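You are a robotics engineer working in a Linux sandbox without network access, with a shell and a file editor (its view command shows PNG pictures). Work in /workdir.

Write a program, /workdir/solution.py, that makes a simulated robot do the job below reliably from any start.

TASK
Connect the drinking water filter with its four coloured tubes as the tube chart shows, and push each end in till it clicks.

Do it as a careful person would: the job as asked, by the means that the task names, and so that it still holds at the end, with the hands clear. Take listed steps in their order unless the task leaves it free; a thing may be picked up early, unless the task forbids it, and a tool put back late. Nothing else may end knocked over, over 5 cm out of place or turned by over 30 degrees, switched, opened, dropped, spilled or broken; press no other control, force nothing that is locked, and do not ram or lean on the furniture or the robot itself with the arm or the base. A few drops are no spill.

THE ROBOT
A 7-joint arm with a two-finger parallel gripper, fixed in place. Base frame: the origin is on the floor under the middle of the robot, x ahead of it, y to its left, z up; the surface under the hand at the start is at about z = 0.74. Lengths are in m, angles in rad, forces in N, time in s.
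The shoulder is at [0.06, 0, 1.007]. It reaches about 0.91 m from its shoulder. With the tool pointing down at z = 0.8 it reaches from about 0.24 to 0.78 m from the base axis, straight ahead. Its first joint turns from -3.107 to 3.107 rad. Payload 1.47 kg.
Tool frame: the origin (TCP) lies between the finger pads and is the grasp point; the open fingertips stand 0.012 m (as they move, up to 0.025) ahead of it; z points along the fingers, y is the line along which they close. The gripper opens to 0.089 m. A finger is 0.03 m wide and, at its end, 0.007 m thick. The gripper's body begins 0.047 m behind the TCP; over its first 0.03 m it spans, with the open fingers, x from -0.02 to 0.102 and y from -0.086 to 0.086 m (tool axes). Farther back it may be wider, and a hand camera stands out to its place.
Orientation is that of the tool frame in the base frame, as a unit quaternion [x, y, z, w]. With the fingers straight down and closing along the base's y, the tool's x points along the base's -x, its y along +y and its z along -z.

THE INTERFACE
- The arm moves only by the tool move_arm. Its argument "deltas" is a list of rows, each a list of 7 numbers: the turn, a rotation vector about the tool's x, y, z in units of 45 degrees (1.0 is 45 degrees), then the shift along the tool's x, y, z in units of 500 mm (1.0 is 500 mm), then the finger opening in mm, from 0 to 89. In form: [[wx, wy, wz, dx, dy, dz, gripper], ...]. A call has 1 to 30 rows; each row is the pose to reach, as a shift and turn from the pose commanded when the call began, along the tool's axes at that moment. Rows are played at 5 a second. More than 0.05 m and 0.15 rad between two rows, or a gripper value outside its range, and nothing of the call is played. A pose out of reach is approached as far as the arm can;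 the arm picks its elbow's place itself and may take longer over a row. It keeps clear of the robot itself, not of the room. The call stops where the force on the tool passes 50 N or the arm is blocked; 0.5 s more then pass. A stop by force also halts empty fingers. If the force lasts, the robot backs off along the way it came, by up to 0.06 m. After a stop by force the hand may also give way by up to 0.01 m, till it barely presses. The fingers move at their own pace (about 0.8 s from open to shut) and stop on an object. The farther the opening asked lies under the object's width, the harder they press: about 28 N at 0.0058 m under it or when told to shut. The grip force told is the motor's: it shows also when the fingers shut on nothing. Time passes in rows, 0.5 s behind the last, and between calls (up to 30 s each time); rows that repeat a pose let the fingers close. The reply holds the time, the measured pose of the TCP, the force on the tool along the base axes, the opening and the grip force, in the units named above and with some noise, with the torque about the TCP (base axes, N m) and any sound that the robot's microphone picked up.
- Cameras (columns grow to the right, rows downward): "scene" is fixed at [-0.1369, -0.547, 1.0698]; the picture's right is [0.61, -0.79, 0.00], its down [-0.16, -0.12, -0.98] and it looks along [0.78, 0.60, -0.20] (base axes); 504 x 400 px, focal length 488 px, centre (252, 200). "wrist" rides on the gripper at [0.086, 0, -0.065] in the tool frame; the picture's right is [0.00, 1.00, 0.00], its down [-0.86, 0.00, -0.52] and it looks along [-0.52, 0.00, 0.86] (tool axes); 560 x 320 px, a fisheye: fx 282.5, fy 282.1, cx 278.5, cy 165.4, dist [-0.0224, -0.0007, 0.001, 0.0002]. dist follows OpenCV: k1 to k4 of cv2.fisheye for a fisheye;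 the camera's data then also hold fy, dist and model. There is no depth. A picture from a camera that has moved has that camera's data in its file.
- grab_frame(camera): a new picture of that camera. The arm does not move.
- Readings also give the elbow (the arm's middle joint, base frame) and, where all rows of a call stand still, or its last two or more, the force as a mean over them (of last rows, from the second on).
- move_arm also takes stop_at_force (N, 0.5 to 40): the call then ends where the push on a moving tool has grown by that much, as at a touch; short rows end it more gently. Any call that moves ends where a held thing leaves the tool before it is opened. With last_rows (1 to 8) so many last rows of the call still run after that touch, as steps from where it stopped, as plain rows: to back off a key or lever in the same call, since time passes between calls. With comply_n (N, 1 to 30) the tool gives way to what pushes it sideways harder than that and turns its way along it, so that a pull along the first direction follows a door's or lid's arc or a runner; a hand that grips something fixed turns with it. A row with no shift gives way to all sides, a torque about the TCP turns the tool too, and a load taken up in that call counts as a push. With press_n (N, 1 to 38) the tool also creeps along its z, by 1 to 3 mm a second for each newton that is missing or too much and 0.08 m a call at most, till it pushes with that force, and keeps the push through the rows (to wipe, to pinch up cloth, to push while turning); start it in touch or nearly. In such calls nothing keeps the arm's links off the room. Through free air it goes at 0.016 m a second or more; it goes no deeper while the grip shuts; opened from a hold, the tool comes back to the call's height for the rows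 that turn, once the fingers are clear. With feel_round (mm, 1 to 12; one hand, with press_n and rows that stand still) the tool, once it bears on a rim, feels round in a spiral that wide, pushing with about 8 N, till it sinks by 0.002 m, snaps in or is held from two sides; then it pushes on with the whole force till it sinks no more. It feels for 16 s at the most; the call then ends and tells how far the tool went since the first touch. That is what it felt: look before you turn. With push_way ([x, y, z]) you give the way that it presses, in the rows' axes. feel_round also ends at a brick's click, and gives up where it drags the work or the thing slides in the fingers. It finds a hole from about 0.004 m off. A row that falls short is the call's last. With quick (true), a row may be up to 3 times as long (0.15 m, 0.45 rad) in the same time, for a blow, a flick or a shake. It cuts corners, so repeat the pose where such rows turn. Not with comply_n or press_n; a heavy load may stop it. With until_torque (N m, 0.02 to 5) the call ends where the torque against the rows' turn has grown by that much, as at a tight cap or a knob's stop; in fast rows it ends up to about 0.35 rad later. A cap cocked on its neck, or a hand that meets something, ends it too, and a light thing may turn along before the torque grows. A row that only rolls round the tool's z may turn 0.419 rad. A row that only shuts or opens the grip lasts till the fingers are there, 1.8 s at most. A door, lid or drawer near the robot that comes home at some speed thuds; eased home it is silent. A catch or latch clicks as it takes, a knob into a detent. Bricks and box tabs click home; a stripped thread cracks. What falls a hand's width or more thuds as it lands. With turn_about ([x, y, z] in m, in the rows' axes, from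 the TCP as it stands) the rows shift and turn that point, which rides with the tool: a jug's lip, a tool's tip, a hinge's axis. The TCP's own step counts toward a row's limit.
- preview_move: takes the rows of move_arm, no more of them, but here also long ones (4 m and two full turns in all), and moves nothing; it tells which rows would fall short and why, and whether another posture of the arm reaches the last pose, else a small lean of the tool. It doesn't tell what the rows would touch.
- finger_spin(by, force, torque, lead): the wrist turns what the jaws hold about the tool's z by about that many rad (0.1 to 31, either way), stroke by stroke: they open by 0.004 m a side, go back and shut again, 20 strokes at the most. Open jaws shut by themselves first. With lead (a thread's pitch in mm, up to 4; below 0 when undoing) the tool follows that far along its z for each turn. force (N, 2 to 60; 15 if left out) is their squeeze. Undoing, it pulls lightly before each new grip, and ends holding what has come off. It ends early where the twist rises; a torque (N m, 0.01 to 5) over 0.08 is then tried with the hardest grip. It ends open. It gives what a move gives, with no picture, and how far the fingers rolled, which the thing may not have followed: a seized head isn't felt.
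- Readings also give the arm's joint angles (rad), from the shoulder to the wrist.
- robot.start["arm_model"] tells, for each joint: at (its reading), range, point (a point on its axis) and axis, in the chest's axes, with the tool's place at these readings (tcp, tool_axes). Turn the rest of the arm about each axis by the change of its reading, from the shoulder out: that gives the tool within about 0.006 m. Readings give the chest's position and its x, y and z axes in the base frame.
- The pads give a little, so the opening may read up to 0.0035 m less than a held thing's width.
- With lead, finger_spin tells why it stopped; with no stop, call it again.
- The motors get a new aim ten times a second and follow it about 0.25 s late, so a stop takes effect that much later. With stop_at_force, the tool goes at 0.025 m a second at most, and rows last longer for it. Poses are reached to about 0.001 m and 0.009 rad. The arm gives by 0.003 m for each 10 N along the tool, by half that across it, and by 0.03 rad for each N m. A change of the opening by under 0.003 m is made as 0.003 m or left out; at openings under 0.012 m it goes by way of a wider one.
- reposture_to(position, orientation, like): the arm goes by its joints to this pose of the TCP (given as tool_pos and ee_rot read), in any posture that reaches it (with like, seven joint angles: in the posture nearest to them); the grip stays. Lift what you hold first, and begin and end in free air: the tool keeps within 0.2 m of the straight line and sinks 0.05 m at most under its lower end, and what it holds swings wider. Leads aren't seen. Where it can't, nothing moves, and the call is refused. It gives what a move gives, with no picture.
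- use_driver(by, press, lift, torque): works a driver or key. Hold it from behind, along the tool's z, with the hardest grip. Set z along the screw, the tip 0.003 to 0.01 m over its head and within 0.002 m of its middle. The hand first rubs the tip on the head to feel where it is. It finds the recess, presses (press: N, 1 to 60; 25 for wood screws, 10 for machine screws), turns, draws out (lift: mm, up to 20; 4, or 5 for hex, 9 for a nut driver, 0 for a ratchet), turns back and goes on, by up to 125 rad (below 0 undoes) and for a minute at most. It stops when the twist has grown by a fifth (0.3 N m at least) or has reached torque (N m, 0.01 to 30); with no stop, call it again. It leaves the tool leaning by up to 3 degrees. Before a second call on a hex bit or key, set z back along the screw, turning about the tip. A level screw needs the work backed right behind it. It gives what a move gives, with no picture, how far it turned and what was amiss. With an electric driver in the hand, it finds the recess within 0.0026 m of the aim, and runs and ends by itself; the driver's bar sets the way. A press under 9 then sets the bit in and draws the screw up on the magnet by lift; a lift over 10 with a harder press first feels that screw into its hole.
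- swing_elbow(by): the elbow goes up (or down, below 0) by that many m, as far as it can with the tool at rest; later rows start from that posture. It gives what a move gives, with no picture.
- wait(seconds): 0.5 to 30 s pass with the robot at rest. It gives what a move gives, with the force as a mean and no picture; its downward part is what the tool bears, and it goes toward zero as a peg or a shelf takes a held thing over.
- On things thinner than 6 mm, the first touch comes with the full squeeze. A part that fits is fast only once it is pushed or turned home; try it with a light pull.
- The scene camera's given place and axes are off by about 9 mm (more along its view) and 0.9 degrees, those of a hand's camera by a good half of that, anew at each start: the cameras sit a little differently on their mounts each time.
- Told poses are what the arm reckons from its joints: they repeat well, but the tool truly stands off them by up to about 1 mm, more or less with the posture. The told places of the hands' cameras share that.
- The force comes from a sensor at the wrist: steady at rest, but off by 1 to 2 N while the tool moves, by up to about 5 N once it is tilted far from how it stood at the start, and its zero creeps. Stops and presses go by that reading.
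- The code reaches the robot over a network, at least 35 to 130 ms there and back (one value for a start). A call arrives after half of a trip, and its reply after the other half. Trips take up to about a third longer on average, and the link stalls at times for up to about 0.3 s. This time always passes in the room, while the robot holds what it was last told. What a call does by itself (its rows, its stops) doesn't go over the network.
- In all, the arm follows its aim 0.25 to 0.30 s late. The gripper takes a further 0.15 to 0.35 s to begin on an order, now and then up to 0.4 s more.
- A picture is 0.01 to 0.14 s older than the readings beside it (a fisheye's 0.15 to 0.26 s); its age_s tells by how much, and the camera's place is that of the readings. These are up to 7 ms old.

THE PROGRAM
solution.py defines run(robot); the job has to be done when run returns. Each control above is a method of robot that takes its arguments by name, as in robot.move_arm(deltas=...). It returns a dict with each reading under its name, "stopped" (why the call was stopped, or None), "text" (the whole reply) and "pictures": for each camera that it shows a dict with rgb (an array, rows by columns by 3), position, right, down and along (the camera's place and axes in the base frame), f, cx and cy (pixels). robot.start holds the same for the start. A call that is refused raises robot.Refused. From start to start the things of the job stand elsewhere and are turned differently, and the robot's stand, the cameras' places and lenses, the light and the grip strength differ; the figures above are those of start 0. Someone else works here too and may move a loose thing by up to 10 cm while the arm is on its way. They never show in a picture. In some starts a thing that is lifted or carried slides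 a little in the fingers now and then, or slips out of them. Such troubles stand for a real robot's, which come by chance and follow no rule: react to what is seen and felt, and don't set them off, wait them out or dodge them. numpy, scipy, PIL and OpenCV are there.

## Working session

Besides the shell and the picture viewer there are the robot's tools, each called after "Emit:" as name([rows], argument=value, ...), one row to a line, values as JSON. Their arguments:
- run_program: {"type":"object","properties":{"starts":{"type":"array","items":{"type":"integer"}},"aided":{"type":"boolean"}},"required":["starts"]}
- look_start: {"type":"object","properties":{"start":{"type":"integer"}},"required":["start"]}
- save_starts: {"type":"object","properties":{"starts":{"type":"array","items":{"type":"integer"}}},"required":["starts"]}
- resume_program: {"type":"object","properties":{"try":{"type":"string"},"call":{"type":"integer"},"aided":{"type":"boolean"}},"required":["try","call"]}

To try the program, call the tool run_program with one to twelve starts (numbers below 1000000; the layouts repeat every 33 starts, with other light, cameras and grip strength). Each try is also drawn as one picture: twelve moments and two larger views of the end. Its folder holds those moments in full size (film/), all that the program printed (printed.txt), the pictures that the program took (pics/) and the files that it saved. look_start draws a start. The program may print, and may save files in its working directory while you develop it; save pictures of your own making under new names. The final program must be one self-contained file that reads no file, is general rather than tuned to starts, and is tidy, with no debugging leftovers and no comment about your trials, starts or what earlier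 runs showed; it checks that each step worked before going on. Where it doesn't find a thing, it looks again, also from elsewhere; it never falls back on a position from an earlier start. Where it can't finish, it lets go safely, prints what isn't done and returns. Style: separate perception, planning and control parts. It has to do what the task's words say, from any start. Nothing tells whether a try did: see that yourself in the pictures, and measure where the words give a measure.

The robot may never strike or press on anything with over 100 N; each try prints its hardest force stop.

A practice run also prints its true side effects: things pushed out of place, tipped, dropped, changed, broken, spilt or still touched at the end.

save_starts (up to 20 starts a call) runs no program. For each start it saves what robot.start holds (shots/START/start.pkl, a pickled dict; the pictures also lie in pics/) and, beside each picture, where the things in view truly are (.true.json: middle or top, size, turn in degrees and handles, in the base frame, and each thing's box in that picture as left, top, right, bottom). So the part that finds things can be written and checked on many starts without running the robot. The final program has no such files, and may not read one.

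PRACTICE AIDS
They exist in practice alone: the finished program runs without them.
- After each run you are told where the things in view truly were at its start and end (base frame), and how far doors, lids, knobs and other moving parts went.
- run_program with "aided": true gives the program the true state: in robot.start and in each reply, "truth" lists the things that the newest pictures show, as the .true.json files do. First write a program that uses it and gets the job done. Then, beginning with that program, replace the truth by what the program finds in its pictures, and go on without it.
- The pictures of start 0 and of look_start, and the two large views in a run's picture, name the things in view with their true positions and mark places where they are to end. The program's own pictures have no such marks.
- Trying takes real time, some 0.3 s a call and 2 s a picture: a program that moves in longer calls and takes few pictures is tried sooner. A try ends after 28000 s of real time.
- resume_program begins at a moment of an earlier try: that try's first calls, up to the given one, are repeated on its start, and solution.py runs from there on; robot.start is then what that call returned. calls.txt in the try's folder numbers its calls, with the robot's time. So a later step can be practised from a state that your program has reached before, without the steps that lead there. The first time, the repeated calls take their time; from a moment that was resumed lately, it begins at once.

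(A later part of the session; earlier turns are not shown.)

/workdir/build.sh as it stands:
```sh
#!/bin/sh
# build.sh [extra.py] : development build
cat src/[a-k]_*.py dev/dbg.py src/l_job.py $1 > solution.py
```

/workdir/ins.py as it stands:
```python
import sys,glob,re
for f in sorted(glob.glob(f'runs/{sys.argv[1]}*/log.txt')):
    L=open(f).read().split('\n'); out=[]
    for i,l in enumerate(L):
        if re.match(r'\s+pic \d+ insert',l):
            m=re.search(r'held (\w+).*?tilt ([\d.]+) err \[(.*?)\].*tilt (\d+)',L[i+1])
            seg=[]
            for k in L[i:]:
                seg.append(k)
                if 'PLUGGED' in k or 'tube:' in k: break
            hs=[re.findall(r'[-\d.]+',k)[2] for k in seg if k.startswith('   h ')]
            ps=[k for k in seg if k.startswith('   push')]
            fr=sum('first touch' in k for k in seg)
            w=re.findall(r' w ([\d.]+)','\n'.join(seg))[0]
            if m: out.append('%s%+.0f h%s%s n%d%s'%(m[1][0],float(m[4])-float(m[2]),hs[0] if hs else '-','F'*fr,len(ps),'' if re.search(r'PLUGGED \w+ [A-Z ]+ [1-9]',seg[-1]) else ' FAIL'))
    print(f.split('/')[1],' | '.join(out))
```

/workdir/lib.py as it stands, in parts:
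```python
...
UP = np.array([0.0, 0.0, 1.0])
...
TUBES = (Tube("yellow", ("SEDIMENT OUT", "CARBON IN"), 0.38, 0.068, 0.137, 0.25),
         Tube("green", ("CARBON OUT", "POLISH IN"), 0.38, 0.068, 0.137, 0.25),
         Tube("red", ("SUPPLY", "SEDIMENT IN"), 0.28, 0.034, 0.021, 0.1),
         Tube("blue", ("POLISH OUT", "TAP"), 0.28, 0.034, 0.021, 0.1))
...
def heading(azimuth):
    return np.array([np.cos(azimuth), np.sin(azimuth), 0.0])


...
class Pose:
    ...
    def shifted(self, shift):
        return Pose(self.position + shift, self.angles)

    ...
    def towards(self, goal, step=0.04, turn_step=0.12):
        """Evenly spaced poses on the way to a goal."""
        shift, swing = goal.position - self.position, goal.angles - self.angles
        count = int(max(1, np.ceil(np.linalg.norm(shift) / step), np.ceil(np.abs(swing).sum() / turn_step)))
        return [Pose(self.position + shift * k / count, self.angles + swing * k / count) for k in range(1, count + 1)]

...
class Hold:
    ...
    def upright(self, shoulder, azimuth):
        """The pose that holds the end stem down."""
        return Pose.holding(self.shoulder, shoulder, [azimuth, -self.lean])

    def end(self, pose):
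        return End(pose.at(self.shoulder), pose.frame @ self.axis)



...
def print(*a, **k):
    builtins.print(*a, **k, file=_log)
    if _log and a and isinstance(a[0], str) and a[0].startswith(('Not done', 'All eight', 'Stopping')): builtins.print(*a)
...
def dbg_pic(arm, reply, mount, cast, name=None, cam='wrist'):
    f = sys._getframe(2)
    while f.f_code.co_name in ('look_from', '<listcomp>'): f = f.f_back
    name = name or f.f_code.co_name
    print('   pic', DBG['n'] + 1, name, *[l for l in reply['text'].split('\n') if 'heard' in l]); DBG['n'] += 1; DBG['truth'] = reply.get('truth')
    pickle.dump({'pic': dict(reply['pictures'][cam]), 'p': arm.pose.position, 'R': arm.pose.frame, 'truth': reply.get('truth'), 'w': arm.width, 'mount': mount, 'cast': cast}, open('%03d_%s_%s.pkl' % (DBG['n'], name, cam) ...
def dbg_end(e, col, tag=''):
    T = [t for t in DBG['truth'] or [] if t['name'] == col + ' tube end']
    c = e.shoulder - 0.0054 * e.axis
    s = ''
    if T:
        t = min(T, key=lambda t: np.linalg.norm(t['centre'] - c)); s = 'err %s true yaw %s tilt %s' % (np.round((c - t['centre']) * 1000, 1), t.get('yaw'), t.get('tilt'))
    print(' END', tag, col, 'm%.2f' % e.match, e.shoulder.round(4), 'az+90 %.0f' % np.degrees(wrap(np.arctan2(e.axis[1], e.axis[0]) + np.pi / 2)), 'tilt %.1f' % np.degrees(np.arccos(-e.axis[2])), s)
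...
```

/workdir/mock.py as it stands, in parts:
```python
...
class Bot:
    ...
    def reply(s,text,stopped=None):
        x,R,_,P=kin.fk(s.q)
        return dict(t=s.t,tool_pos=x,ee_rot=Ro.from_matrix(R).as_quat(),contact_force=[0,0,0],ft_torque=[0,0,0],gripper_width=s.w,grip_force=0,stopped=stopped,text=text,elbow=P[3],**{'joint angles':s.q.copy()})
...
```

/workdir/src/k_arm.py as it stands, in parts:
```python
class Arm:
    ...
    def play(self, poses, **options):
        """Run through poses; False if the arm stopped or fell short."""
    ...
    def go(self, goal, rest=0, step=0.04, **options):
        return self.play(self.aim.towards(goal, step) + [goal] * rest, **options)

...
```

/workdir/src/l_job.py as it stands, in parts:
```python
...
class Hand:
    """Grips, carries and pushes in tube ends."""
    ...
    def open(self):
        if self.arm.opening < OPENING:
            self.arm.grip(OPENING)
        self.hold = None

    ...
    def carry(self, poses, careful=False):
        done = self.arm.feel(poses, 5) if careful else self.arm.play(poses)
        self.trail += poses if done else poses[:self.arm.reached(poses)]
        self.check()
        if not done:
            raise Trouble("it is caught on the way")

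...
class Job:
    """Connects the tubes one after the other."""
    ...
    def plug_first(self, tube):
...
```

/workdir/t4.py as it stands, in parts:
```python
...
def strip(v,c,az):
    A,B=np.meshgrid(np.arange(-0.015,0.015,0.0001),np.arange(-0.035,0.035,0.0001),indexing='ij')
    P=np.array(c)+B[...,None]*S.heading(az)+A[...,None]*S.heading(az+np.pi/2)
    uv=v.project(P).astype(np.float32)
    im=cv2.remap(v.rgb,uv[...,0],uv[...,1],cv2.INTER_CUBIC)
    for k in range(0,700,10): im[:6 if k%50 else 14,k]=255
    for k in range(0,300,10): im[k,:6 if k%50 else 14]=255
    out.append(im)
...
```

```bash
cd /workdir && for r in runs/018*; do echo $r; grep -a LAND $r/printed.txt | cut -c1-150; done; python3 hang.py 017 | cut -c1-130
```

```text
runs/018_start10
LAND yellow CARBON IN 172 1 0.05 ['r 92 a-128 dz -41 t 8', 'r 85 a-128 dz -41 t 9']
LAND yellow CARBON IN 172 1 0.1 ['r117 a-120 dz -55 t 3', 'r117 a-120 dz -55 t 3']
LAND yellow CARBON IN 172 1 0.15 ['r113 a-117 dz -55 t 1', 'r113 a-117 dz -55 t 0']
LAND green POLISH IN 105 -1 0.05 ['r 91 a 136 dz -55 t 8', 'r 81 a 132 dz -55 t11']
LAND green POLISH IN 105 -1 0.1 ['r145 a 133 dz -56 t23', 'r145 a 133 dz -56 t23']
LAND green POLISH IN 105 -1 0.15 ['r223 a 129 dz -56 t39', 'r223 a 129 dz -56 t39']
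runs/018_start12
LAND yellow CARBON IN 158 1 0.05 ['r 90 a -97 dz -42 t17', 'r 90 a -97 dz -42 t18']
LAND yellow CARBON IN 158 1 0.1 ['r106 a -94 dz -56 t15', 'r106 a -93 dz -56 t15']
LAND yellow CARBON IN 158 1 0.15 ['r107 a -95 dz -56 t15', 'r107 a -95 dz -56 t15']
LAND green POLISH IN 90 -1 0.05 ['r119 a 112 dz -56 t23', 'r119 a 112 dz -56 t23']
LAND green POLISH IN 90 -1 0.1 ['r156 a 111 dz -58 t36', 'r141 a 111 dz -57 t31']
LAND green POLISH IN 90 -1 0.15 ['r164 a 114 dz -59 t39', 'r139 a 114 dz -57 t31']
runs/018_start13
LAND yellow CARBON IN -53 -1 0.05 ['r 99 a 120 dz -54 t 4', 'r 99 a 120 dz -54 t 4']
LAND yellow CARBON IN -53 -1 0.1 ['r110 a 121 dz -54 t 3', 'r100 a 120 dz -54 t 5']
LAND yellow CARBON IN -53 -1 0.15 ['r108 a 117 dz -54 t 5', 'r102 a 117 dz -54 t 6']
LAND green POLISH IN -75 1 0.05 ['r 79 a-118 dz -55 t13', 'r 65 a-116 dz -55 t18']
LAND green POLISH IN -75 1 0.1 ['r 81 a-116 dz -55 t12', 'r 66 a-115 dz -55 t17']
LAND green POLISH IN -75 1 0.15 ['r 82 a-115 dz -55 t12', 'r 67 a-114 dz -55 t17']
runs/018_start16
LAND yellow CARBON IN 158 1 0.05 ['r116 a-112 dz -43 t27', 'r116 a-112 dz -43 t27']
LAND yellow CARBON IN 158 1 0.1 ['r157 a-115 dz -59 t39', 'r152 a-115 dz -58 t37']
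LAND yellow CARBON IN 158 1 0.15 ['r173 a-109 dz -60 t44', 'r158 a-109 dz -59 t39']
runs/018_start20
LAND yellow CARBON IN 158 1 0.05 ['r127 a-130 dz -55 t 4', 'r127 a-130 dz -55 t 4']
LAND yellow CARBON IN 158 1 0.1 ['r138 a-125 dz -56 t12', 'r138 a-125 dz -56 t12']
LAND yellow CARBON IN 158 1 0.15 ['r142 a-111 dz -57 t28', 'r124 a-106 dz -57 t26']
LAND green POLISH IN 90 -1 0.05 ['r 91 a 105 dz -63 t56', 'r 91 a 104 dz -63 t56']
LAND green POLISH IN 90 -1 0.1 ['r108 a 107 dz -65 t65', 'r 87 a 107 dz -62 t54']
LAND green POLISH IN 90 -1 0.15 ['r106 a 108 dz -65 t64', 'r 88 a 107 dz -62 t54']
runs/018_start9
LAND yellow CARBON IN 165 1 0.05 ['r 88 a-105 dz -42 t19', 'r 88 a-105 dz -42 t19']
LAND yellow CARBON IN 165 1 0.1 ['r123 a-108 dz -56 t19', 'r123 a-108 dz -56 t19']
LAND yellow CARBON IN 165 1 0.15 ['r121 a-108 dz -56 t18', 'r121 a-108 dz -56 t18']
LAND green POLISH IN 90 -1 0.05 ['r 93 a 121 dz -55 t 8', 'r 77 a 119 dz -56 t13']
LAND green POLISH IN 90 -1 0.1 ['r106 a 119 dz -55 t 3', 'r 81 a 117 dz -56 t12']
LAND green POLISH IN 90 -1 0.15 ['r103 a 116 dz -55 t 4', 'r 82 a 115 dz -56 t12']
017_start0  g POLISH I   90 -1 | r 88 a 131 dz-187 t 8 | r 74 a 137 dz-175 t11 | r 69 a 124 dz -63 t25
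017_start10 y CARBON I  172  1 | r 90 a-144 dz-164 t16 | r 92 a-144 dz-167 t18 | r 67 a -77 dz -60 t87
017_start10 y CARBON I  172  1 | r 98 a-139 dz-177 t14 | r 87 a-137 dz-167 t17 | r 70 a-125 dz -50 t36
017_start10 g POLISH I  105 -1 | r101 a 155 dz-192 t18 | r 94 a 138 dz-177 t26 | r 67 a 119 dz -62 t13
017_start12 y CARBON I  158  1 | r 72 a-121 dz-128 t23 | r 72 a-111 dz-131 t24 | r 39 a -68 dz -48 t19
017_start12 g POLISH I   82 -1 | r 80 a 113 dz-184 t 6 | r 72 a 114 dz-180 t 4 | r 69 a 107 dz -62 t16
017_start13 y CARBON I  -53 -1 | r 83 a 137 dz-152 t16 | r 81 a 128 dz-148 t17 | r 64 a 124 dz -48 t18
017_start13 g POLISH I  105 -1 | r 82 a 147 dz-169 t19 | r 83 a 137 dz-167 t21 | r 50 a 116 dz -48 t18
017_start16 y CARBON I  158  1 | r 82 a-116 dz-196 t 8 | r 65 a-106 dz-166 t11 | r 60 a-101 dz -47 t 9
017_start16 g POLISH I   75 -1 | r 52 a 103 dz-156 t48 | r 51 a 103 dz-153 t48 | r 55 a  96 dz -66 t44
017_start2  y CARBON I  165  1 | r 90 a-142 dz-170 t17 | r 91 a-135 dz-163 t18 | r 67 a-130 dz -48 t15
017_start2  g POLISH I  105 -1 | r 85 a 129 dz-168 t10 | r 88 a 123 dz-169 t11 | r 72 a 117 dz -62 t22
017_start20 y CARBON I  158  1 | r 92 a-144 dz-199 t19 | r 84 a-136 dz-167 t25 | r 75 a-131 dz -47 t 9
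017_start20 g POLISH I   90 -1 | r 60 a 103 dz-163 t38 | r 52 a 100 dz-160 t34 | r 54 a  91 dz -65 t40
017_start22 g POLISH I  -75  1 | r 84 a-146 dz-131 t22 | r 59 a-156 dz-112 t30 | r 50 a -92 dz -62 t18
017_start26 y CARBON I  165  1 | r 94 a-146 dz-175 t16 | r 94 a-143 dz-166 t19 | r 74 a-134 dz -48 t22
017_start26 g POLISH I   98 -1 | r 73 a 108 dz-181 t23 | r 68 a 110 dz-180 t21 | r 65 a 102 dz -62 t23
017_start5  y CARBON I  165  1 | r 97 a-145 dz-183 t16 | r 80 a-142 dz-166 t20 | r 58 a-129 dz -48 t20
017_start5  g POLISH I   75 -1 | r 90 a 143 dz-159 t17 | r 87 a 145 dz-159 t18 | r 58 a 121 dz -62 t19
017_start7  y CARBON I  172  1 | r 95 a-142 dz-178 t17 | r 87 a-136 dz-166 t21 | r 67 a-128 dz -48 t19
017_start7  g POLISH I -105  1 | r 68 a 148 dz-117 t28 | r 65 a 161 dz-116 t27 | r 40 a 133 dz -49 t26
017_start9  y CARBON I  165  1 | r 68 a-126 dz-123 t28 | r 34 a-120 dz-104 t35 | r 21 a   7 dz -50 t34
017_start9  g POLISH I  -68  1 | r 89 a-142 dz-159 t17 | r102 a-139 dz-156 t15 | r 59 a-121 dz -62 t16
```

```bash
cd /workdir && python3 ins.py 017 && python3 lg.py 017_start2 | head -60
```

```text
017_start0 g+3 h14.2F n7 | g-2 h12.2 n11 | r+1 h12.5 n13 | r+0 h12. n11 | b+1 h12.4 n13 | b+1 h12.8 n12
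017_start10 y+5 h15.6F n27 FAIL | y+6 h15.4F n12 | g+2 h13.8F n8 | g+2 h11.6 n11 | r+3 h12.3 n12 | b+7 h15.1F n22 FAIL
017_start12 y+3 h12.1 n12 | y-1 h14.2F n10 | g+1 h14.F n7 | g-2 h12.7 n11 | r+3 h13.4 n13 | r-0 h12.8 n11 | b+1 h13.1 n11 | b-0 h12.4 n11
017_start13 y+1 h14.1F n9 | y-1 h12.2 n12 | g+0 h14.7F n9 | r+1 h11.5 n14 | r-1 h13.4 n11 | b+1 h13.7F n8 | b+0 h12.7 n12
017_start16 y+1 h11.3 n12 | y-0 h11.7 n12 | g+0 h15.F n10 | r+5 h14.8F n24 FAIL | b+5 h14.8 n0 FAIL
017_start2 y-0 h12. n11 | y+1 h12.9 n12 | g+2 h14.5F n9 | g+1 h12.6 n12 | r+4 h12.8 n14 | r-0 h13.1 n12 | b+0 h11.6 n10 | b-0 h11.4 n12
017_start20 y+1 h13.4 n12 | y-1 h17.5F n10 | g-0 h14.4F n7 | g-3 h12.8 n10 | r+1 h14.8F n11 | r-1 h12.5 n10 | b+1 h13.4 n13 | b-0 h16.3F n7
017_start22 g+1 h12.2 n12 | g+2 h11.8 n11 | r+1 h11.9 n10 | r+2 h12.7 n11 | b+1 h15.8F n10 | b-0 h11.3 n12
017_start26 y+7 h16.7F n29 | y+0 h14.6F n9 | g+1 h13.8F n7 | g+1 h16.F n19 FAIL | g-1 h16.2F n8 | r+1 h14.1F n11 | r-0 h17.5F n8 | b+1 h14.7F n10 | b-0 h13.7F n8
017_start5 y+1 h12.3 n12 | y+3 h13.2 n12 | g+1 h13.6F n8 | g-1 h12.3 n11 | r+1 h14.8F n10 | r-0 h12.5 n11 | b+0 h13.2 n13 | b-0 h12.1 n10
017_start7 y+1 h13.3 n13 | y+3 h15.8F n11 | g+8 h15.1F n14 | g-3 h15.6F n10 | r+6 h15.1F n12 | r-0 h12. n11 | b+1 h12.7 n13 | b-0 h12.2 n12
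017_start9 y+2 h14.6F n8 | g+1 h12.4 n13 | g+1 h11.9 n10 | r+0 h12.2 n12 | b+1 h11.7 n12 | b+0 h13.1 n11
  20 p6cal 28 0.18 0.44 [-1. 2.2 -2.6 -5.3 -10.7 -1.] [0.5465 0.0507 0.8161 0.0538]
  31 p8 END found2 yellow m0.86 [0.5886 0.3082 0.7457] e [0.6 0.3 -1.] tilt 90
  31 p8 END found2 yellow m0.85 [0.5717 0.3515 0.7475] e [0.7 0.7 -0.3] tilt 89
  31 p8 move [((1.6), 85, ([195., 5., -0.]), ([0.602, 0.314, 0.768])), None]
  88 p12 END found2 yellow m0.85 [0.3127 0.0053 0.7471] e [0.2 0.5 0.2] tilt 89
  88 p12 plan 3.3 1.0 lean 39 [-106. 51. -0.] 1
 110 p15 areas [237. 0.]
 110 p15 first CARBON IN 165 1
 147 p17 PLUGGED yellow CARBON IN 1 0.002
 184 p21 END found2 yellow m0.82 [0.5958 0.2135 0.77] e [-0.2 0. 1.2] tilt 15
 184 p21 second SEDIMENT OUT 1.0 0.1 lean 32 [117. -47. 8.] round -107 to -82
 245 p25 PLUGGED yellow SEDIMENT OUT 1 0.001
 250 p27 END found2 green m0.92 [0.4914 -0.2729 0.7456] e [1.1 0.7 -1.1] tilt 90
 250 p27 END found2 green m0.91 [0.4693 -0.235 0.7469] e [1. 0.7 0.] tilt 90
 250 p27 plan 6.1 1.1 lean 39 [-150. 51. -0.] -1
 276 p30 areas [0. 297.]
 276 p30 first POLISH IN 105 -1
 314 p32 PLUGGED green POLISH IN 1 0.0
 320 p34 END found2 green m0.83 [0.4174 0.1237 0.756] e [-0.2 1. 1.] tilt 22
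 320 p34 second CARBON OUT 3.2 2.3 lean 52 [-82. -38. 24.] round 69 to -82
 386 p38 PLUGGED green CARBON OUT 1 0.002
 397 p40 END found2 red m0.92 [0.5329 -0.3802 0.7468] e [0.1 0.3 -0.1] tilt 90
 397 p40 END found2 red m0.89 [0.5207 -0.3381 0.747] e [0.9 -0.6 0.2] tilt 90
 397 p40 plan 9.6 3.1 lean 53 [-163. 37. -0.] -1
 397 p40 move [((1.0), 85, ([-164., 5., -0.]), ([0.547, -0.376, 0.768])), None]
 443 p44 END found2 red m0.93 [0.4061 -0.0174 0.7462] e [0.4 -0.5 -0.6] tilt 90
 443 p44 END found2 red m0.91 [0.3314 -0.0005 0.7465] e [0. -0.8 -0.4] tilt 90
 443 p44 plan 3.6 1.1 lean 39 [86. 51. 0.] 1
 465 p47 areas [678. 258.]
 465 p47 first SUPPLY 150 1
 498 p49 PLUGGED red SUPPLY 1 0.001
 505 p51 END found2 red m0.83 [0.484 0.2588 0.7962] e [-0.5 0.8 0.5] tilt 12
 505 p51 second SEDIMENT IN 1.8 0.2 lean 32 [98. -42. 8.] round -75 to 90
 550 p55 PLUGGED red SEDIMENT IN 1 0.0
 560 p57 END found2 blue m0.90 [0.5316 0.4485 0.7464] e [0.3 -0.5 -0.5] tilt 90
 560 p57 END found2 blue m0.89 [0.5566 0.4729 0.7462] e [0.6 -0.8 -0.6] tilt 90
 560 p57 plan 5.2 1.8 lean 45 [133. 45. 0.] 1
 584 p60 areas [634. 288.]
 584 p60 first TAP -90 1
 618 p62 PLUGGED blue TAP 1 0.0005
 624 p64 END found2 blue m0.85 [0.5967 -0.1277 0.797] e [0.6 0.1 1.3] tilt 12
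 624 p64 second POLISH OUT 0.3 0.1 lean 32 [-147. -43. 6.] round -16 to -150
 667 p68 PLUGGED blue POLISH OUT 1 0.0015000000000000005
 674 p71 inspect SEDIMENT OUT 0.00012147772274118118
 674 p71 inspect CARBON OUT 0.0009598362219910284
 674 p71 inspect POLISH OUT 0.0015335632770855367
 674 p71 inspect TAP 0.0011884774404832266
 690 p74 inspect CARBON IN 0.0028514890359506717
 690 p74 inspect POLISH IN 0.0011565559198306596
 690 p74 inspect SUPPLY 0.0010958689668498778
 690 p74 inspect SEDIMENT IN 0.000937157826221835
 751 p75 PLUGGED yellow CARBON IN 0 0.0005
 765 p78 inspect CARBON IN 0.0010609137086953213
 765 p78 inspect POLISH IN 0.0007318532220270679
 765 p78 inspect SUPPLY 0.0009114315358798031
 765 p78 inspect SEDIMENT IN 0.0005402346746192777
 780 p81 inspect SEDIMENT OUT 0.0003502290826830068
 780 p81 inspect CARBON OUT 0.0011523062727958333
 780 p81 inspect POLISH OUT 0.001236925062526928
 780 p81 inspect TAP 0.001120980493794832
```

```bash
cd /workdir && grep -a -n "pic .* insert" runs/017_start10/log.txt | head; awk '/pic [0-9]+ insert/{c++} c==1' runs/017_start10/log.txt | head -24 | sed 's/ q \[.*\] el//' | cut -c1-330
```

```text
63:   pic 16 insert
266:   pic 31 insert
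451:   pic 74 insert
517:   pic 80 insert
650:   pic 93 insert
839:   pic 122 insert
   pic 16 insert
 END held yellow m0.00 [0.629  0.2371 0.9363] az+90 -98 tilt 17.4 err [ 0.6 -0.1  0.5] true yaw -101.0 tilt 22
  held [-0.  0.  0.] 0.035
 aim 3 [ 0.2  0.4  0.  -0.5] [0.3 0.2 0. ]
   t=116.4 [0.6087 0.2403 0.8623] [173 -39   0] err [ 0.   0.4 -0. ] F [-0.1, 0.2, -0.2] T [-0.05, 0.02, -0.01] w 0.0168 1.27
   t=121.9 [0.6091 0.2404 0.8549] [173 -39   0] err [ 0.4  0.5 13.6] F [-0.2, -0.1, 0.5] T [-0.02, 0.0, 0.0] w 0.0168 1.26 stopped in row 7: the force on the tool changed by as much as was asked; the commanded pose now lies on the row's line, as far along as the tool got
   h [ 0.5  0.6 15.6]
   t=136.1 [0.6041 0.2331 0.8416] [172 -40   0] err [ -5.   -7.3 -13.3] F [-0.5, -0.4, 0.8] T [0.0, 0.0, 0.01] w 0.0148 1.26 the tool went since the first touch: [-0.0051, -0.0071, -0.0133] stopped in row 3: it sank and bears again, or is held from two sides; the commanded pose is now the measured one
   h [-4.3 -7.   2.5]
   h [-4.3 -7.   2.5]
   t=137.4 [0.6038 0.2336 0.862 ] [172 -40   0] err [-0.3  0.5 -0.1] F [0.3, 0.4, -0.7] T [-0.06, 0.01, -0.04] w 0.0148 1.27
   t=138.2 [0.6024 0.2409 0.8619] [173 -39   0] err [ 0.7  0.1 -0.4] F [0.0, 0.4, -0.7] T [-0.06, -0.01, -0.02] w 0.0148 1.27
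   t=144.4 [0.6021 0.2415 0.842 ] [173 -39   0] err [0.4 0.7 0.7] F [0.0, -0.3, 0.9] T [-0.02, 0.0, -0.01] w 0.0148 1.26
   h [-6.6  1.7  2.6]
   t=145.7 [0.6019 0.241  0.861 ] [173 -39   0] err [ 0.2  0.2 -0.7] F [0.3, 0.3, -0.6] T [-0.05, 0.04, -0.04] w 0.0148 1.27
   t=146.6 [0.6164 0.2394 0.8624] [172 -39   0] err [0.8 0.4 0.1] F [0.0, 0.0, -0.8] T [0.0, -0.03, 0.01] w 0.0148 1.26
   t=152.4 [0.6167 0.2386 0.8501] [172 -39   0] err [ 1.1 -0.4  8.8] F [0.1, -0.2, 0.2] T [-0.01, -0.01, 0.01] w 0.0148 1.26 stopped in row 9: the force on the tool changed by as much as was asked; the commanded pose now lies on the row's line, as far along as the tool got
   h [ 8.1 -1.2 10.8]
   h [ 8.1 -1.2 10.8]
   h [ 8.1 -1.2 10.8]
   push 10.8 [ 0.1 -0.2  0.6] [ 0.   -0.    0.01] [172.5 -39.2  -0.2]
   h [ 8.1 -1.2 10.8]
   t=153.6 [0.6161 0.2389 0.8506] [176 -39   0] err [-0.   1.6  2.9] F [0.9, 0.0, 3.9] T [0.02, -0.04, 0.03] w 0.0148 1.26
   h [ 7.7  0.4 11.4]
```

```bash
cd /workdir && cat > dev/e9.py <<'E'

class Done(Exception): pass
def exp_insert(self, top, azimuth):
    arm = self.arm
    def touch(offset, force, start, step=0.001):
        above = self.hold.upright(top + offset + UP * start, azimuth)
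        arm.play(arm.aim.towards(arm.aim.shifted(UP * (above.position[2] - arm.aim.position[2])), 0.01) + [above, above])
        t0 = arm.reply['t']
        ok = arm.go(above.shifted(-UP * (start - 0.003)), step=step, stop_at_force=force)
        return '%s%.1f' % ('-' if ok else '', (self.end().shoulder - top)[2] * 1000)
    self.carry(arm.aim.towards(self.hold.upright(top + UP * 0.023, azimuth), 0.02))
    a, b = heading(azimuth), heading(azimuth + np.pi / 2)
    for name, way, force, offs in (('lat', b, 3, (-9, -7, -5, -4, -3, -2, -1, 0, 1, 2, 3, 4, 5, 7)), ('along', a, 3, (-7, -5, -4, -3, -2, -1, 0, 1, 2, 3, 4, 5, 7)),
                                   ('lat', b, 6, (-7, -5, -4, -3, -2, -1, 5, 4, 3, 2, 1)), ('along', a, 6, (-7, -5, -4, -3, -2, -1, 5, 4, 3, 2, 1)), ('edge', a, 6, (9, 10, 11, 12, 13, 14, 15))):
        t0 = arm.reply['t']
        builtins.print(name, force, ' '.join('%d:%s' % (o, touch(way * o / 1000, force, 0.019)) for o in offs), 'w', arm.width, 'dt %.1f' % ((arm.reply['t'] - t0) / len(offs)))
        arm.go(arm.aim.shifted(UP * 0.02))
        r = arm.robot.grab_frame(camera="wrist"); dbg_pic(arm, r, np.zeros(6), np.ones(3), 'probe'); dbg_end(self.end(), self.colour, 'held')
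    raise Done
Hand.insert = exp_insert
def run(robot):
    job = Job(robot)
    job.connect_all = lambda: None
    job.run()
    tube = TUBES[2] if job.scene.filter.pose[1] > 0.03 else TUBES[1]
    job.hand.colour = tube.colour
    builtins.print(tube.colour)
    try:
        job.plug_first(tube)
    except Done:
        pass
E
sh build.sh dev/e9.py && python3 -c "import solution"
```

```text
(no output)
```

Emit:
run_program(starts=[0,3,4,8], aided=true)

```text
start 0: the program ran to its end; ended at 296 s after 167 calls; force stops 0; side effects: purifier red tube b is still touched; picture: runs/019_start0/film.png
truly, at the start (base frame, m): red tube middle [0.707, -0.275, 0.744]; red tube end middle [0.609, -0.3, 0.747], turned -63.0 degrees; red tube end middle [0.629, -0.339, 0.747], turned -63.0 degrees; yellow tube middle [0.745, 0.319, 0.746]; yellow tube end middle [0.623, 0.365, 0.748], turned -100.0 degrees; yellow tube end middle [0.616, 0.319, 0.748], turned -103.0 degrees; green tube middle [0.618, -0.199, 0.744]; green tube end middle [0.486, -0.211, 0.747], turned -61.0 degrees; green tube end middle [0.507, -0.25, 0.747], turned -61.0 degrees; blue tube middle [0.561, 0.492, 0.744]; blue tube end middle [0.461, 0.481, 0.747], turned -71.0 degrees; blue tube end middle [0.475, 0.44, 0.747], turned -71.0 degrees; drinking water filter middle [0.552, 0.044, 0.778], turned -89.0 degrees; tube chart middle [0.843, 0.081, 0.873], turned -91.0 degrees
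truly, at the end (base frame, m): red tube middle [0.586, 0.176, 0.928]; red tube end middle [0.585, 0.173, 0.822], turned -14.0 degrees; red tube end middle [0.617, 0.156, 0.843], turned -13.0 degrees; yellow tube middle [0.745, 0.319, 0.746]; yellow tube end middle [0.623, 0.365, 0.748], turned -100.0 degrees; yellow tube end middle [0.616, 0.319, 0.748], turned -103.0 degrees; green tube middle [0.618, -0.199, 0.744]; green tube end middle [0.486, -0.211, 0.747], turned -61.0 degrees; green tube end middle [0.507, -0.25, 0.747], turned -61.0 degrees; blue tube middle [0.561, 0.492, 0.744]; blue tube end middle [0.461, 0.481, 0.747], turned -71.0 degrees; blue tube end middle [0.475, 0.44, 0.747], turned -71.0 degrees; drinking water filter middle [0.552, 0.044, 0.778], turned -89.0 degrees; tube chart middle [0.843, 0.081, 0.873], turned -91.0 degrees
red
lat 3 -9:16.4 -7:16.6 -5:16.5 -4:16.5 -3:16.6 -2:13.5 -1:15.0 0:13.5 1:15.0 2:16.4 3:16.5 4:16.5 5:16.4 7:16.3 w 0.0167 dt 3.0
along 3 -7:16.6 -5:16.4 -4:16.5 -3:16.4 -2:15.4 -1:15.2 0:13.1 1:16.5 2:14.9 3:16.3 4:16.5 5:16.5 7:16.5 w 0.0167 dt 3.0
lat 6 -7:16.5 -5:16.4 -4:16.5 -3:16.4 -2:12.6 -1:12.3 5:16.6 4:16.5 3:16.4 2:16.3 1:15.2 w 0.0167 dt 3.4
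along 6 -7:16.4 -5:16.5 -4:16.3 -3:16.2 -2:16.0 -1:12.9 5:16.3 4:16.4 3:16.2 2:12.4 1:16.3 w 0.0167 dt 3.3
edge 6 9:16.1 10:16.2 11:16.3 12:-2.9 13:-3.0 14:-2.4 15:-3.3 w 0.0167 dt 4.4

start 3: the program ran to its end; ended at 291 s after 153 calls; force stops 0; side effects: purifier red tube b is still touched; picture: runs/019_start3/film.png
truly, at the start (base frame, m): red tube middle [0.498, -0.284, 0.744]; red tube end middle [0.4, -0.257, 0.747], turned -88.0 degrees; red tube end middle [0.402, -0.301, 0.747], turned -88.0 degrees; yellow tube middle [0.623, 0.344, 0.744]; yellow tube end middle [0.494, 0.351, 0.747], turned -83.0 degrees; yellow tube end middle [0.499, 0.307, 0.747], turned -83.0 degrees; green tube middle [0.644, -0.272, 0.744]; green tube end middle [0.532, -0.208, 0.747], turned -110.0 degrees; green tube end middle [0.517, -0.249, 0.747], turned -110.0 degrees; blue tube middle [0.645, 0.461, 0.744]; blue tube end middle [0.546, 0.447, 0.747], turned -69.0 degrees; blue tube end middle [0.561, 0.406, 0.747], turned -69.0 degrees; drinking water filter middle [0.552, 0.047, 0.778], turned -87.0 degrees
truly, at the end (base frame, m): red tube middle [0.596, 0.18, 0.932]; red tube end middle [0.595, 0.176, 0.828], turned -17.0 degrees; red tube end middle [0.612, 0.162, 0.844], turned -16.0 degrees; yellow tube middle [0.623, 0.344, 0.744]; yellow tube end middle [0.494, 0.351, 0.747], turned -83.0 degrees; green tube middle [0.644, -0.272, 0.744]; green tube end middle [0.532, -0.208, 0.747], turned -110.0 degrees; green tube end middle [0.517, -0.249, 0.747], turned -110.0 degrees; blue tube middle [0.645, 0.461, 0.744]; blue tube end middle [0.546, 0.447, 0.747], turned -69.0 degrees; blue tube end middle [0.561, 0.406,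 0.747], turned -69.0 degrees; drinking water filter middle [0.552, 0.047, 0.778], turned -87.0 degrees; tube chart middle [0.801, 0.054, 0.873], turned -87.0 degrees
red
lat 3 -9:15.4 -7:15.4 -5:15.6 -4:15.3 -3:15.4 -2:14.1 -1:14.2 0:12.4 1:13.4 2:14.7 3:15.4 4:15.4 5:15.4 7:15.1 w 0.0168 dt 3.4
along 3 -7:15.3 -5:15.1 -4:15.2 -3:15.2 -2:14.1 -1:12.3 0:12.0 1:12.3 2:15.4 3:15.2 4:15.1 5:15.2 7:15.2 w 0.0168 dt 3.5
lat 6 -7:15.4 -5:15.3 -4:15.3 -3:15.3 -2:11.3 -1:15.1 5:15.0 4:15.1 3:15.1 2:14.7 1:13.6 w 0.0168 dt 3.8
along 6 -7:15.1 -5:15.1 -4:15.2 -3:15.1 -2:14.5 -1:11.5 5:15.1 4:15.2 3:15.2 2:11.4 1:14.9 w 0.0168 dt 3.8
edge 6 9:15.2 10:15.1 11:15.0 12:-3.2 13:-3.0 14:-3.5 15:-2.8 w 0.0168 dt 4.7

start 4: the program ran to its end; ended at 277 s after 150 calls; force stops 0; side effects: purifier green tube a is still touched; picture: runs/019_start4/film.png
truly, at the start (base frame, m): red tube middle [0.544, -0.366, 0.744]; red tube end middle [0.444, -0.369, 0.747], turned -76.0 degrees; red tube end middle [0.455, -0.411, 0.747], turned -76.0 degrees; yellow tube middle [0.586, 0.316, 0.744]; yellow tube end middle [0.457, 0.296, 0.747], turned -72.0 degrees; yellow tube end middle [0.471, 0.255, 0.747], turned -71.0 degrees; green tube middle [0.491, -0.244, 0.744]; green tube end middle [0.363, -0.225, 0.747], turned -89.0 degrees; green tube end middle [0.364, -0.269, 0.747], turned -89.0 degrees; blue tube middle [0.477, 0.349, 0.744]; blue tube end middle [0.38, 0.372, 0.747], turned -90.0 degrees; blue tube end middle [0.379, 0.328, 0.747], turned -91.0 degrees; drinking water filter middle [0.549, 0.005, 0.778], turned -88.0 degrees
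truly, at the end (base frame, m): red tube middle [0.544, -0.366, 0.744]; red tube end middle [0.444, -0.369, 0.747], turned -76.0 degrees; red tube end middle [0.455, -0.411, 0.747], turned -76.0 degrees; yellow tube middle [0.586, 0.316, 0.744]; yellow tube end middle [0.457, 0.296, 0.747], turned -72.0 degrees; yellow tube end middle [0.471, 0.255, 0.747], turned -71.0 degrees; green tube middle [0.399, 0.096, 0.911]; green tube end middle [0.472, 0.143, 0.845], turned 177.0 degrees; green tube end middle [0.419, 0.103, 0.76], turned -176.0 degrees; blue tube middle [0.477, 0.349, 0.744]; blue tube end middle [0.38, 0.372, 0.747], turned -90.0 degrees; blue tube end middle [0.379, 0.328, 0.747], turned -91.0 degrees; drinking water filter middle [0.549, 0.005, 0.778], turned -88.0 degrees; tube chart middle [0.825, 0.039, 0.873], turned -91.0 degrees
green
lat 3 -9:15.2 -7:15.4 -5:15.5 -4:15.5 -3:15.3 -2:15.3 -1:12.7 0:12.7 1:12.6 2:15.3 3:15.4 4:15.5 5:15.5 7:15.5 w 0.0167 dt 3.3
along 3 -7:15.2 -5:15.6 -4:15.3 -3:13.8 -2:15.5 -1:11.7 0:12.0 1:15.3 2:15.4 3:15.3 4:15.3 5:15.4 7:15.3 w 0.0167 dt 3.3
lat 6 -7:15.3 -5:15.3 -4:15.3 -3:15.2 -2:14.3 -1:11.4 5:15.2 4:15.1 3:15.2 2:15.2 1:11.1 w 0.0167 dt 3.6
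along 6 -7:15.2 -5:15.3 -4:15.2 -3:15.2 -2:10.8 -1:11.2 5:15.3 4:15.0 3:15.0 2:15.2 1:14.2 w 0.0167 dt 3.7
edge 6 9:15.2 10:15.1 11:-3.6 12:-2.5 13:-2.9 14:-3.2 15:-2.7 w 0.0167 dt 4.9

start 8: the program ran to its end; ended at 279 s after 151 calls; force stops 0; side effects: purifier red tube a is still touched; picture: runs/019_start8/film.png
truly, at the start (base frame, m): red tube middle [0.618, -0.294, 0.744]; red tube end middle [0.518, -0.284, 0.747], turned -83.0 degrees; red tube end middle [0.523, -0.327, 0.747], turned -83.0 degrees; yellow tube middle [0.606, 0.352, 0.744]; yellow tube end middle [0.487, 0.404, 0.747], turned -104.0 degrees; yellow tube end middle [0.477, 0.361, 0.747], turned -104.0 degrees; green tube middle [0.736, -0.274, 0.744]; green tube end middle [0.641, -0.185, 0.747], turned -124.0 degrees; green tube end middle [0.617, -0.222, 0.747], turned -124.0 degrees; blue tube middle [0.624, 0.494, 0.744]; blue tube end middle [0.528, 0.465, 0.747], turned -60.0 degrees; blue tube end middle [0.549, 0.427, 0.747], turned -61.0 degrees; drinking water filter middle [0.611, 0.091, 0.778], turned -92.0 degrees
truly, at the end (base frame, m): red tube middle [0.513, 0.268, 0.928]; red tube end middle [0.541, 0.296, 0.844], turned -160.0 degrees; red tube end middle [0.512, 0.273, 0.823], turned -158.0 degrees; yellow tube middle [0.606, 0.352, 0.744]; yellow tube end middle [0.487, 0.404, 0.747], turned -104.0 degrees; yellow tube end middle [0.477, 0.361, 0.747], turned -104.0 degrees; green tube middle [0.736, -0.274, 0.744]; green tube end middle [0.641, -0.185, 0.747], turned -124.0 degrees; green tube end middle [0.617, -0.222, 0.747], turned -124.0 degrees; blue tube middle [0.624, 0.494, 0.744]; blue tube end middle [0.528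, 0.465, 0.747], turned -60.0 degrees; blue tube end middle [0.549, 0.427, 0.747], turned -61.0 degrees; drinking water filter middle [0.611, 0.091, 0.778], turned -92.0 degrees; tube chart middle [0.887, 0.075, 0.873], turned -89.0 degrees
red
lat 3 -9:14.8 -7:14.6 -5:14.7 -4:14.9 -3:14.8 -2:14.3 -1:14.7 0:12.7 1:13.8 2:14.7 3:14.7 4:14.7 5:14.7 7:14.7 w 0.0168 dt 3.4
along 3 -7:14.7 -5:14.8 -4:14.7 -3:13.5 -2:13.8 -1:12.0 0:12.2 1:14.7 2:14.7 3:14.8 4:14.7 5:14.7 7:14.6 w 0.0168 dt 3.4
lat 6 -7:14.4 -5:14.6 -4:14.8 -3:14.9 -2:14.7 -1:13.7 5:14.7 4:14.5 3:14.7 2:14.5 1:10.8 w 0.0168 dt 3.7
along 6 -7:14.6 -5:14.8 -4:14.8 -3:10.9 -2:11.0 -1:10.8 5:14.8 4:14.6 3:14.6 2:14.5 1:14.5 w 0.0168 dt 3.8
edge 6 9:14.5 10:-3.1 11:-3.0 12:-3.3 13:-3.1 14:-3.2 15:-2.9 w 0.0168 dt 5.1
```

```bash
cd /workdir && cat > pu2.py <<'E'
import sys,glob,re
for f in sorted(glob.glob(f'runs/{sys.argv[1]}*/log.txt')):
    out=[]
    for l in open(f):
        if l.startswith('   push'):
            v=re.findall(r'-?[\d.]+',l); out.append('%.0f/%.0f'%(float(v[0]),float(v[3])))
        elif 'PLUGGED' in l or 'tube:' in l:
            if out: print(f.split('/')[1][9:],' '.join(out),l.strip()[:34])
            out=[]
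E
python3 pu2.py 017_start26; python3 pu2.py 017_start7; python3 pu2.py 017_start16;python3 pu2.py 017_start10
```

```text
26 12/1 12/5 12/7 12/10 12/13 11/16 11/18 11/20 10/22 9/23 8/26 7/26 5/28 4/29 3/32 2/34 1/36 8/-0 8/3 8/6 6/5 6/6 5/8 5/11 4/13 4/16 3/18 3/21 -1/17 PLUGGED yellow CARBON IN 1 0.002
26 8/0 8/4 8/6 8/10 7/11 7/15 7/16 6/18 2/17 PLUGGED yellow SEDIMENT OUT 1 0.00
26 6/0 6/4 6/6 6/10 6/12 3/13 1/13 PLUGGED green POLISH IN 1 0.001
26 10/1 10/3 9/6 9/10 8/11 8/14 7/17 6/19 6/22 6/25 4/26 3/27 3/30 3/34 3/38 8/-0 6/0 3/0 1/-0 PLUGGED green CARBON OUT 0 inf
26 6/1 6/5 6/8 6/11 6/13 6/15 5/19 2/18 PLUGGED green CARBON OUT 1 0.001
26 8/0 8/3 8/8 8/10 8/13 8/14 7/18 7/19 6/22 6/22 1/20 PLUGGED red SUPPLY 1 0.002
26 8/1 8/4 8/8 8/10 7/12 6/16 6/19 4/17 PLUGGED red SEDIMENT IN 1 0.002
26 8/1 8/3 8/7 7/10 7/11 6/14 6/16 6/19 6/20 1/16 PLUGGED blue POLISH OUT 1 0.001500
26 8/0 8/4 7/8 7/9 7/12 7/14 6/16 2/14 PLUGGED blue TAP 1 0.0005
7 13/0 13/2 12/5 12/6 11/9 7/7 7/10 6/12 6/15 6/16 5/20 5/22 0/18 PLUGGED yellow CARBON IN 1 0.0005
7 6/0 7/6 7/7 6/9 6/14 6/11 6/15 5/18 5/20 5/23 1/20 PLUGGED yellow SEDIMENT OUT 1 0.00
7 10/2 10/5 9/7 9/8 9/12 9/15 8/18 8/20 7/22 7/24 4/23 3/24 2/26 -2/22 PLUGGED green POLISH IN 1 0.001
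7 8/0 8/4 7/5 7/6 6/11 5/9 5/13 4/14 3/16 1/16 PLUGGED green CARBON OUT 1 0.0005
7 10/0 10/4 9/6 9/9 9/14 9/14 9/17 8/19 7/23 2/16 2/19 -1/19 PLUGGED red SUPPLY 1 0.00150000000
7 12/1 12/4 11/6 10/7 7/7 6/10 6/12 5/15 5/17 4/20 1/19 PLUGGED red SEDIMENT IN 1 0.001
7 13/1 12/4 12/4 11/7 11/9 7/6 7/10 6/11 6/12 6/16 6/16 5/20 1/16 PLUGGED blue POLISH OUT 1 0.002
7 12/1 12/4 11/6 11/8 7/6 6/10 6/12 6/14 5/16 5/19 4/22 0/19 PLUGGED blue TAP 1 0.0005
16 11/0 11/3 10/6 10/7 6/6 6/8 5/12 5/11 4/15 4/15 3/18 -0/16 PLUGGED yellow CARBON IN 1 0.0005
16 12/1 12/4 11/5 10/8 6/5 6/10 5/11 5/14 4/17 4/19 4/21 -0/19 PLUGGED yellow SEDIMENT OUT 1 0.0
16 5/1 5/5 5/8 5/12 5/14 4/16 4/21 3/22 3/25 -3/17 PLUGGED green POLISH IN 1 0.001500
16 12/-0 12/4 12/7 12/9 11/11 10/12 7/8 7/9 8/13 8/15 8/19 7/22 7/23 7/27 7/27 5/29 5/33 5/34 5/38 8/-0 6/0 4/0 3/0 0/1 PLUGGED red SUPPLY 0 inf
10 11/1 11/4 11/7 11/8 11/14 11/15 11/19 10/20 9/21 7/19 5/16 5/17 5/21 5/19 5/24 5/26 5/30 5/32 5/33 9/2 8/5 8/8 8/9 8/14 8/16 8/20 7/23 PLUGGED yellow CARBON IN 0 inf
10 10/1 10/4 10/7 10/9 9/11 9/13 8/15 8/18 8/20 7/21 4/22 0/19 PLUGGED yellow CARBON IN 1 0.001
10 7/0 7/3 7/7 6/10 6/13 6/16 5/19 1/16 PLUGGED green POLISH IN 1 0.001
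10 12/0 12/4 11/6 10/8 7/6 6/8 6/10 5/15 5/17 2/15 0/18 PLUGGED green CARBON OUT 1 0.00150
10 12/1 12/4 11/7 11/8 7/7 6/9 6/12 6/16 6/16 5/20 5/22 0/19 PLUGGED red SUPPLY 1 0.001
10 11/1 11/4 11/7 10/6 10/8 8/9 7/7 7/11 6/14 6/17 5/18 5/22 5/23 4/28 5/30 5/33 5/36 8/-0 6/-0 4/-0 2/-0 0/0 PLUGGED blue POLISH OUT 0 inf
```

```bash
cd /workdir && python3 - <<'E'
import glob,re
for f in sorted(glob.glob('runs/01[6789]*/log.txt')):
    t=open(f).read(); out=[]
    for m in re.finditer(r' plan [^\n]*\] (-?1)\n(?:(?! plan | move ).)*? areas \[ *([\d.]+) +([\d.]+) *\]\n first ([A-Z ]+) (-?\d+) (-?1)',t,re.S):
        out.append('%s%s(%s,%s)'%(m[1],'' if m[1]==m[6] else '!!',m[2][:-1],m[3][:-1]))
    print(f[5:-8],' '.join(out), '| moves',t.count(' move ['))
E
```

```text
016_start1 1(377,0) | moves 0
016_start10 1(219,0) | moves 1
016_start12 1(408,0) | moves 0
016_start14 -1(0,267) | moves 0
016_start3  | moves 0
016_start8 1(132,0) | moves 0
017_start0 -1(0,284) 1(648,281) -1(247,689) | moves 13
017_start10 1(199,0) 1(326,0) -1(0,21) 1(776,271) -1(246,548) | moves 6
017_start12 1(380,0) -1(66,301) 1(650,269) -1(242,426) | moves 1
017_start13 -1(0,299) -1(0,79) 1(572,182) -1(256,681) | moves 1
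017_start16 1(396,0) -1(69,868) 1(586,155) -1(211,530) | moves 2
017_start2 1(237,0) -1(0,297) 1(678,258) 1(634,288) | moves 2
017_start20 1(195,0) -1(59,825) 1(610,233) -1(174,286) | moves 2
017_start22 1(0,0) -1(301,584) -1(230,583) | moves 10
017_start26 1(182,0) -1(0,572) 1(682,221) -1(301,605) | moves 3
017_start5 1(186,0) -1(0,218) 1(526,169) -1(292,576) | moves 2
017_start7 1(231,0) 1(0,0) 1(581,221) -1(261,604) | moves 2
017_start9 1(324,0) 1(179,0) -1(308,661) -1(269,586) | moves 3
018_start10 1(171,0) -1(0,11) | moves 1
018_start12 1(416,0) -1(70,302) | moves 0
018_start13 -1(0,304) 1(58,0) | moves 0
018_start16 1(387,0) | moves 0
018_start20 1(229,0) -1(48,867) | moves 0
018_start9 1(225,0) -1(0,174) | moves 0
019_start0 1(638,289) | moves 1
019_start3 1(362,199) | moves 0
019_start4 -1(0,169) | moves 0
019_start8 -1(250,489) | moves 0
```

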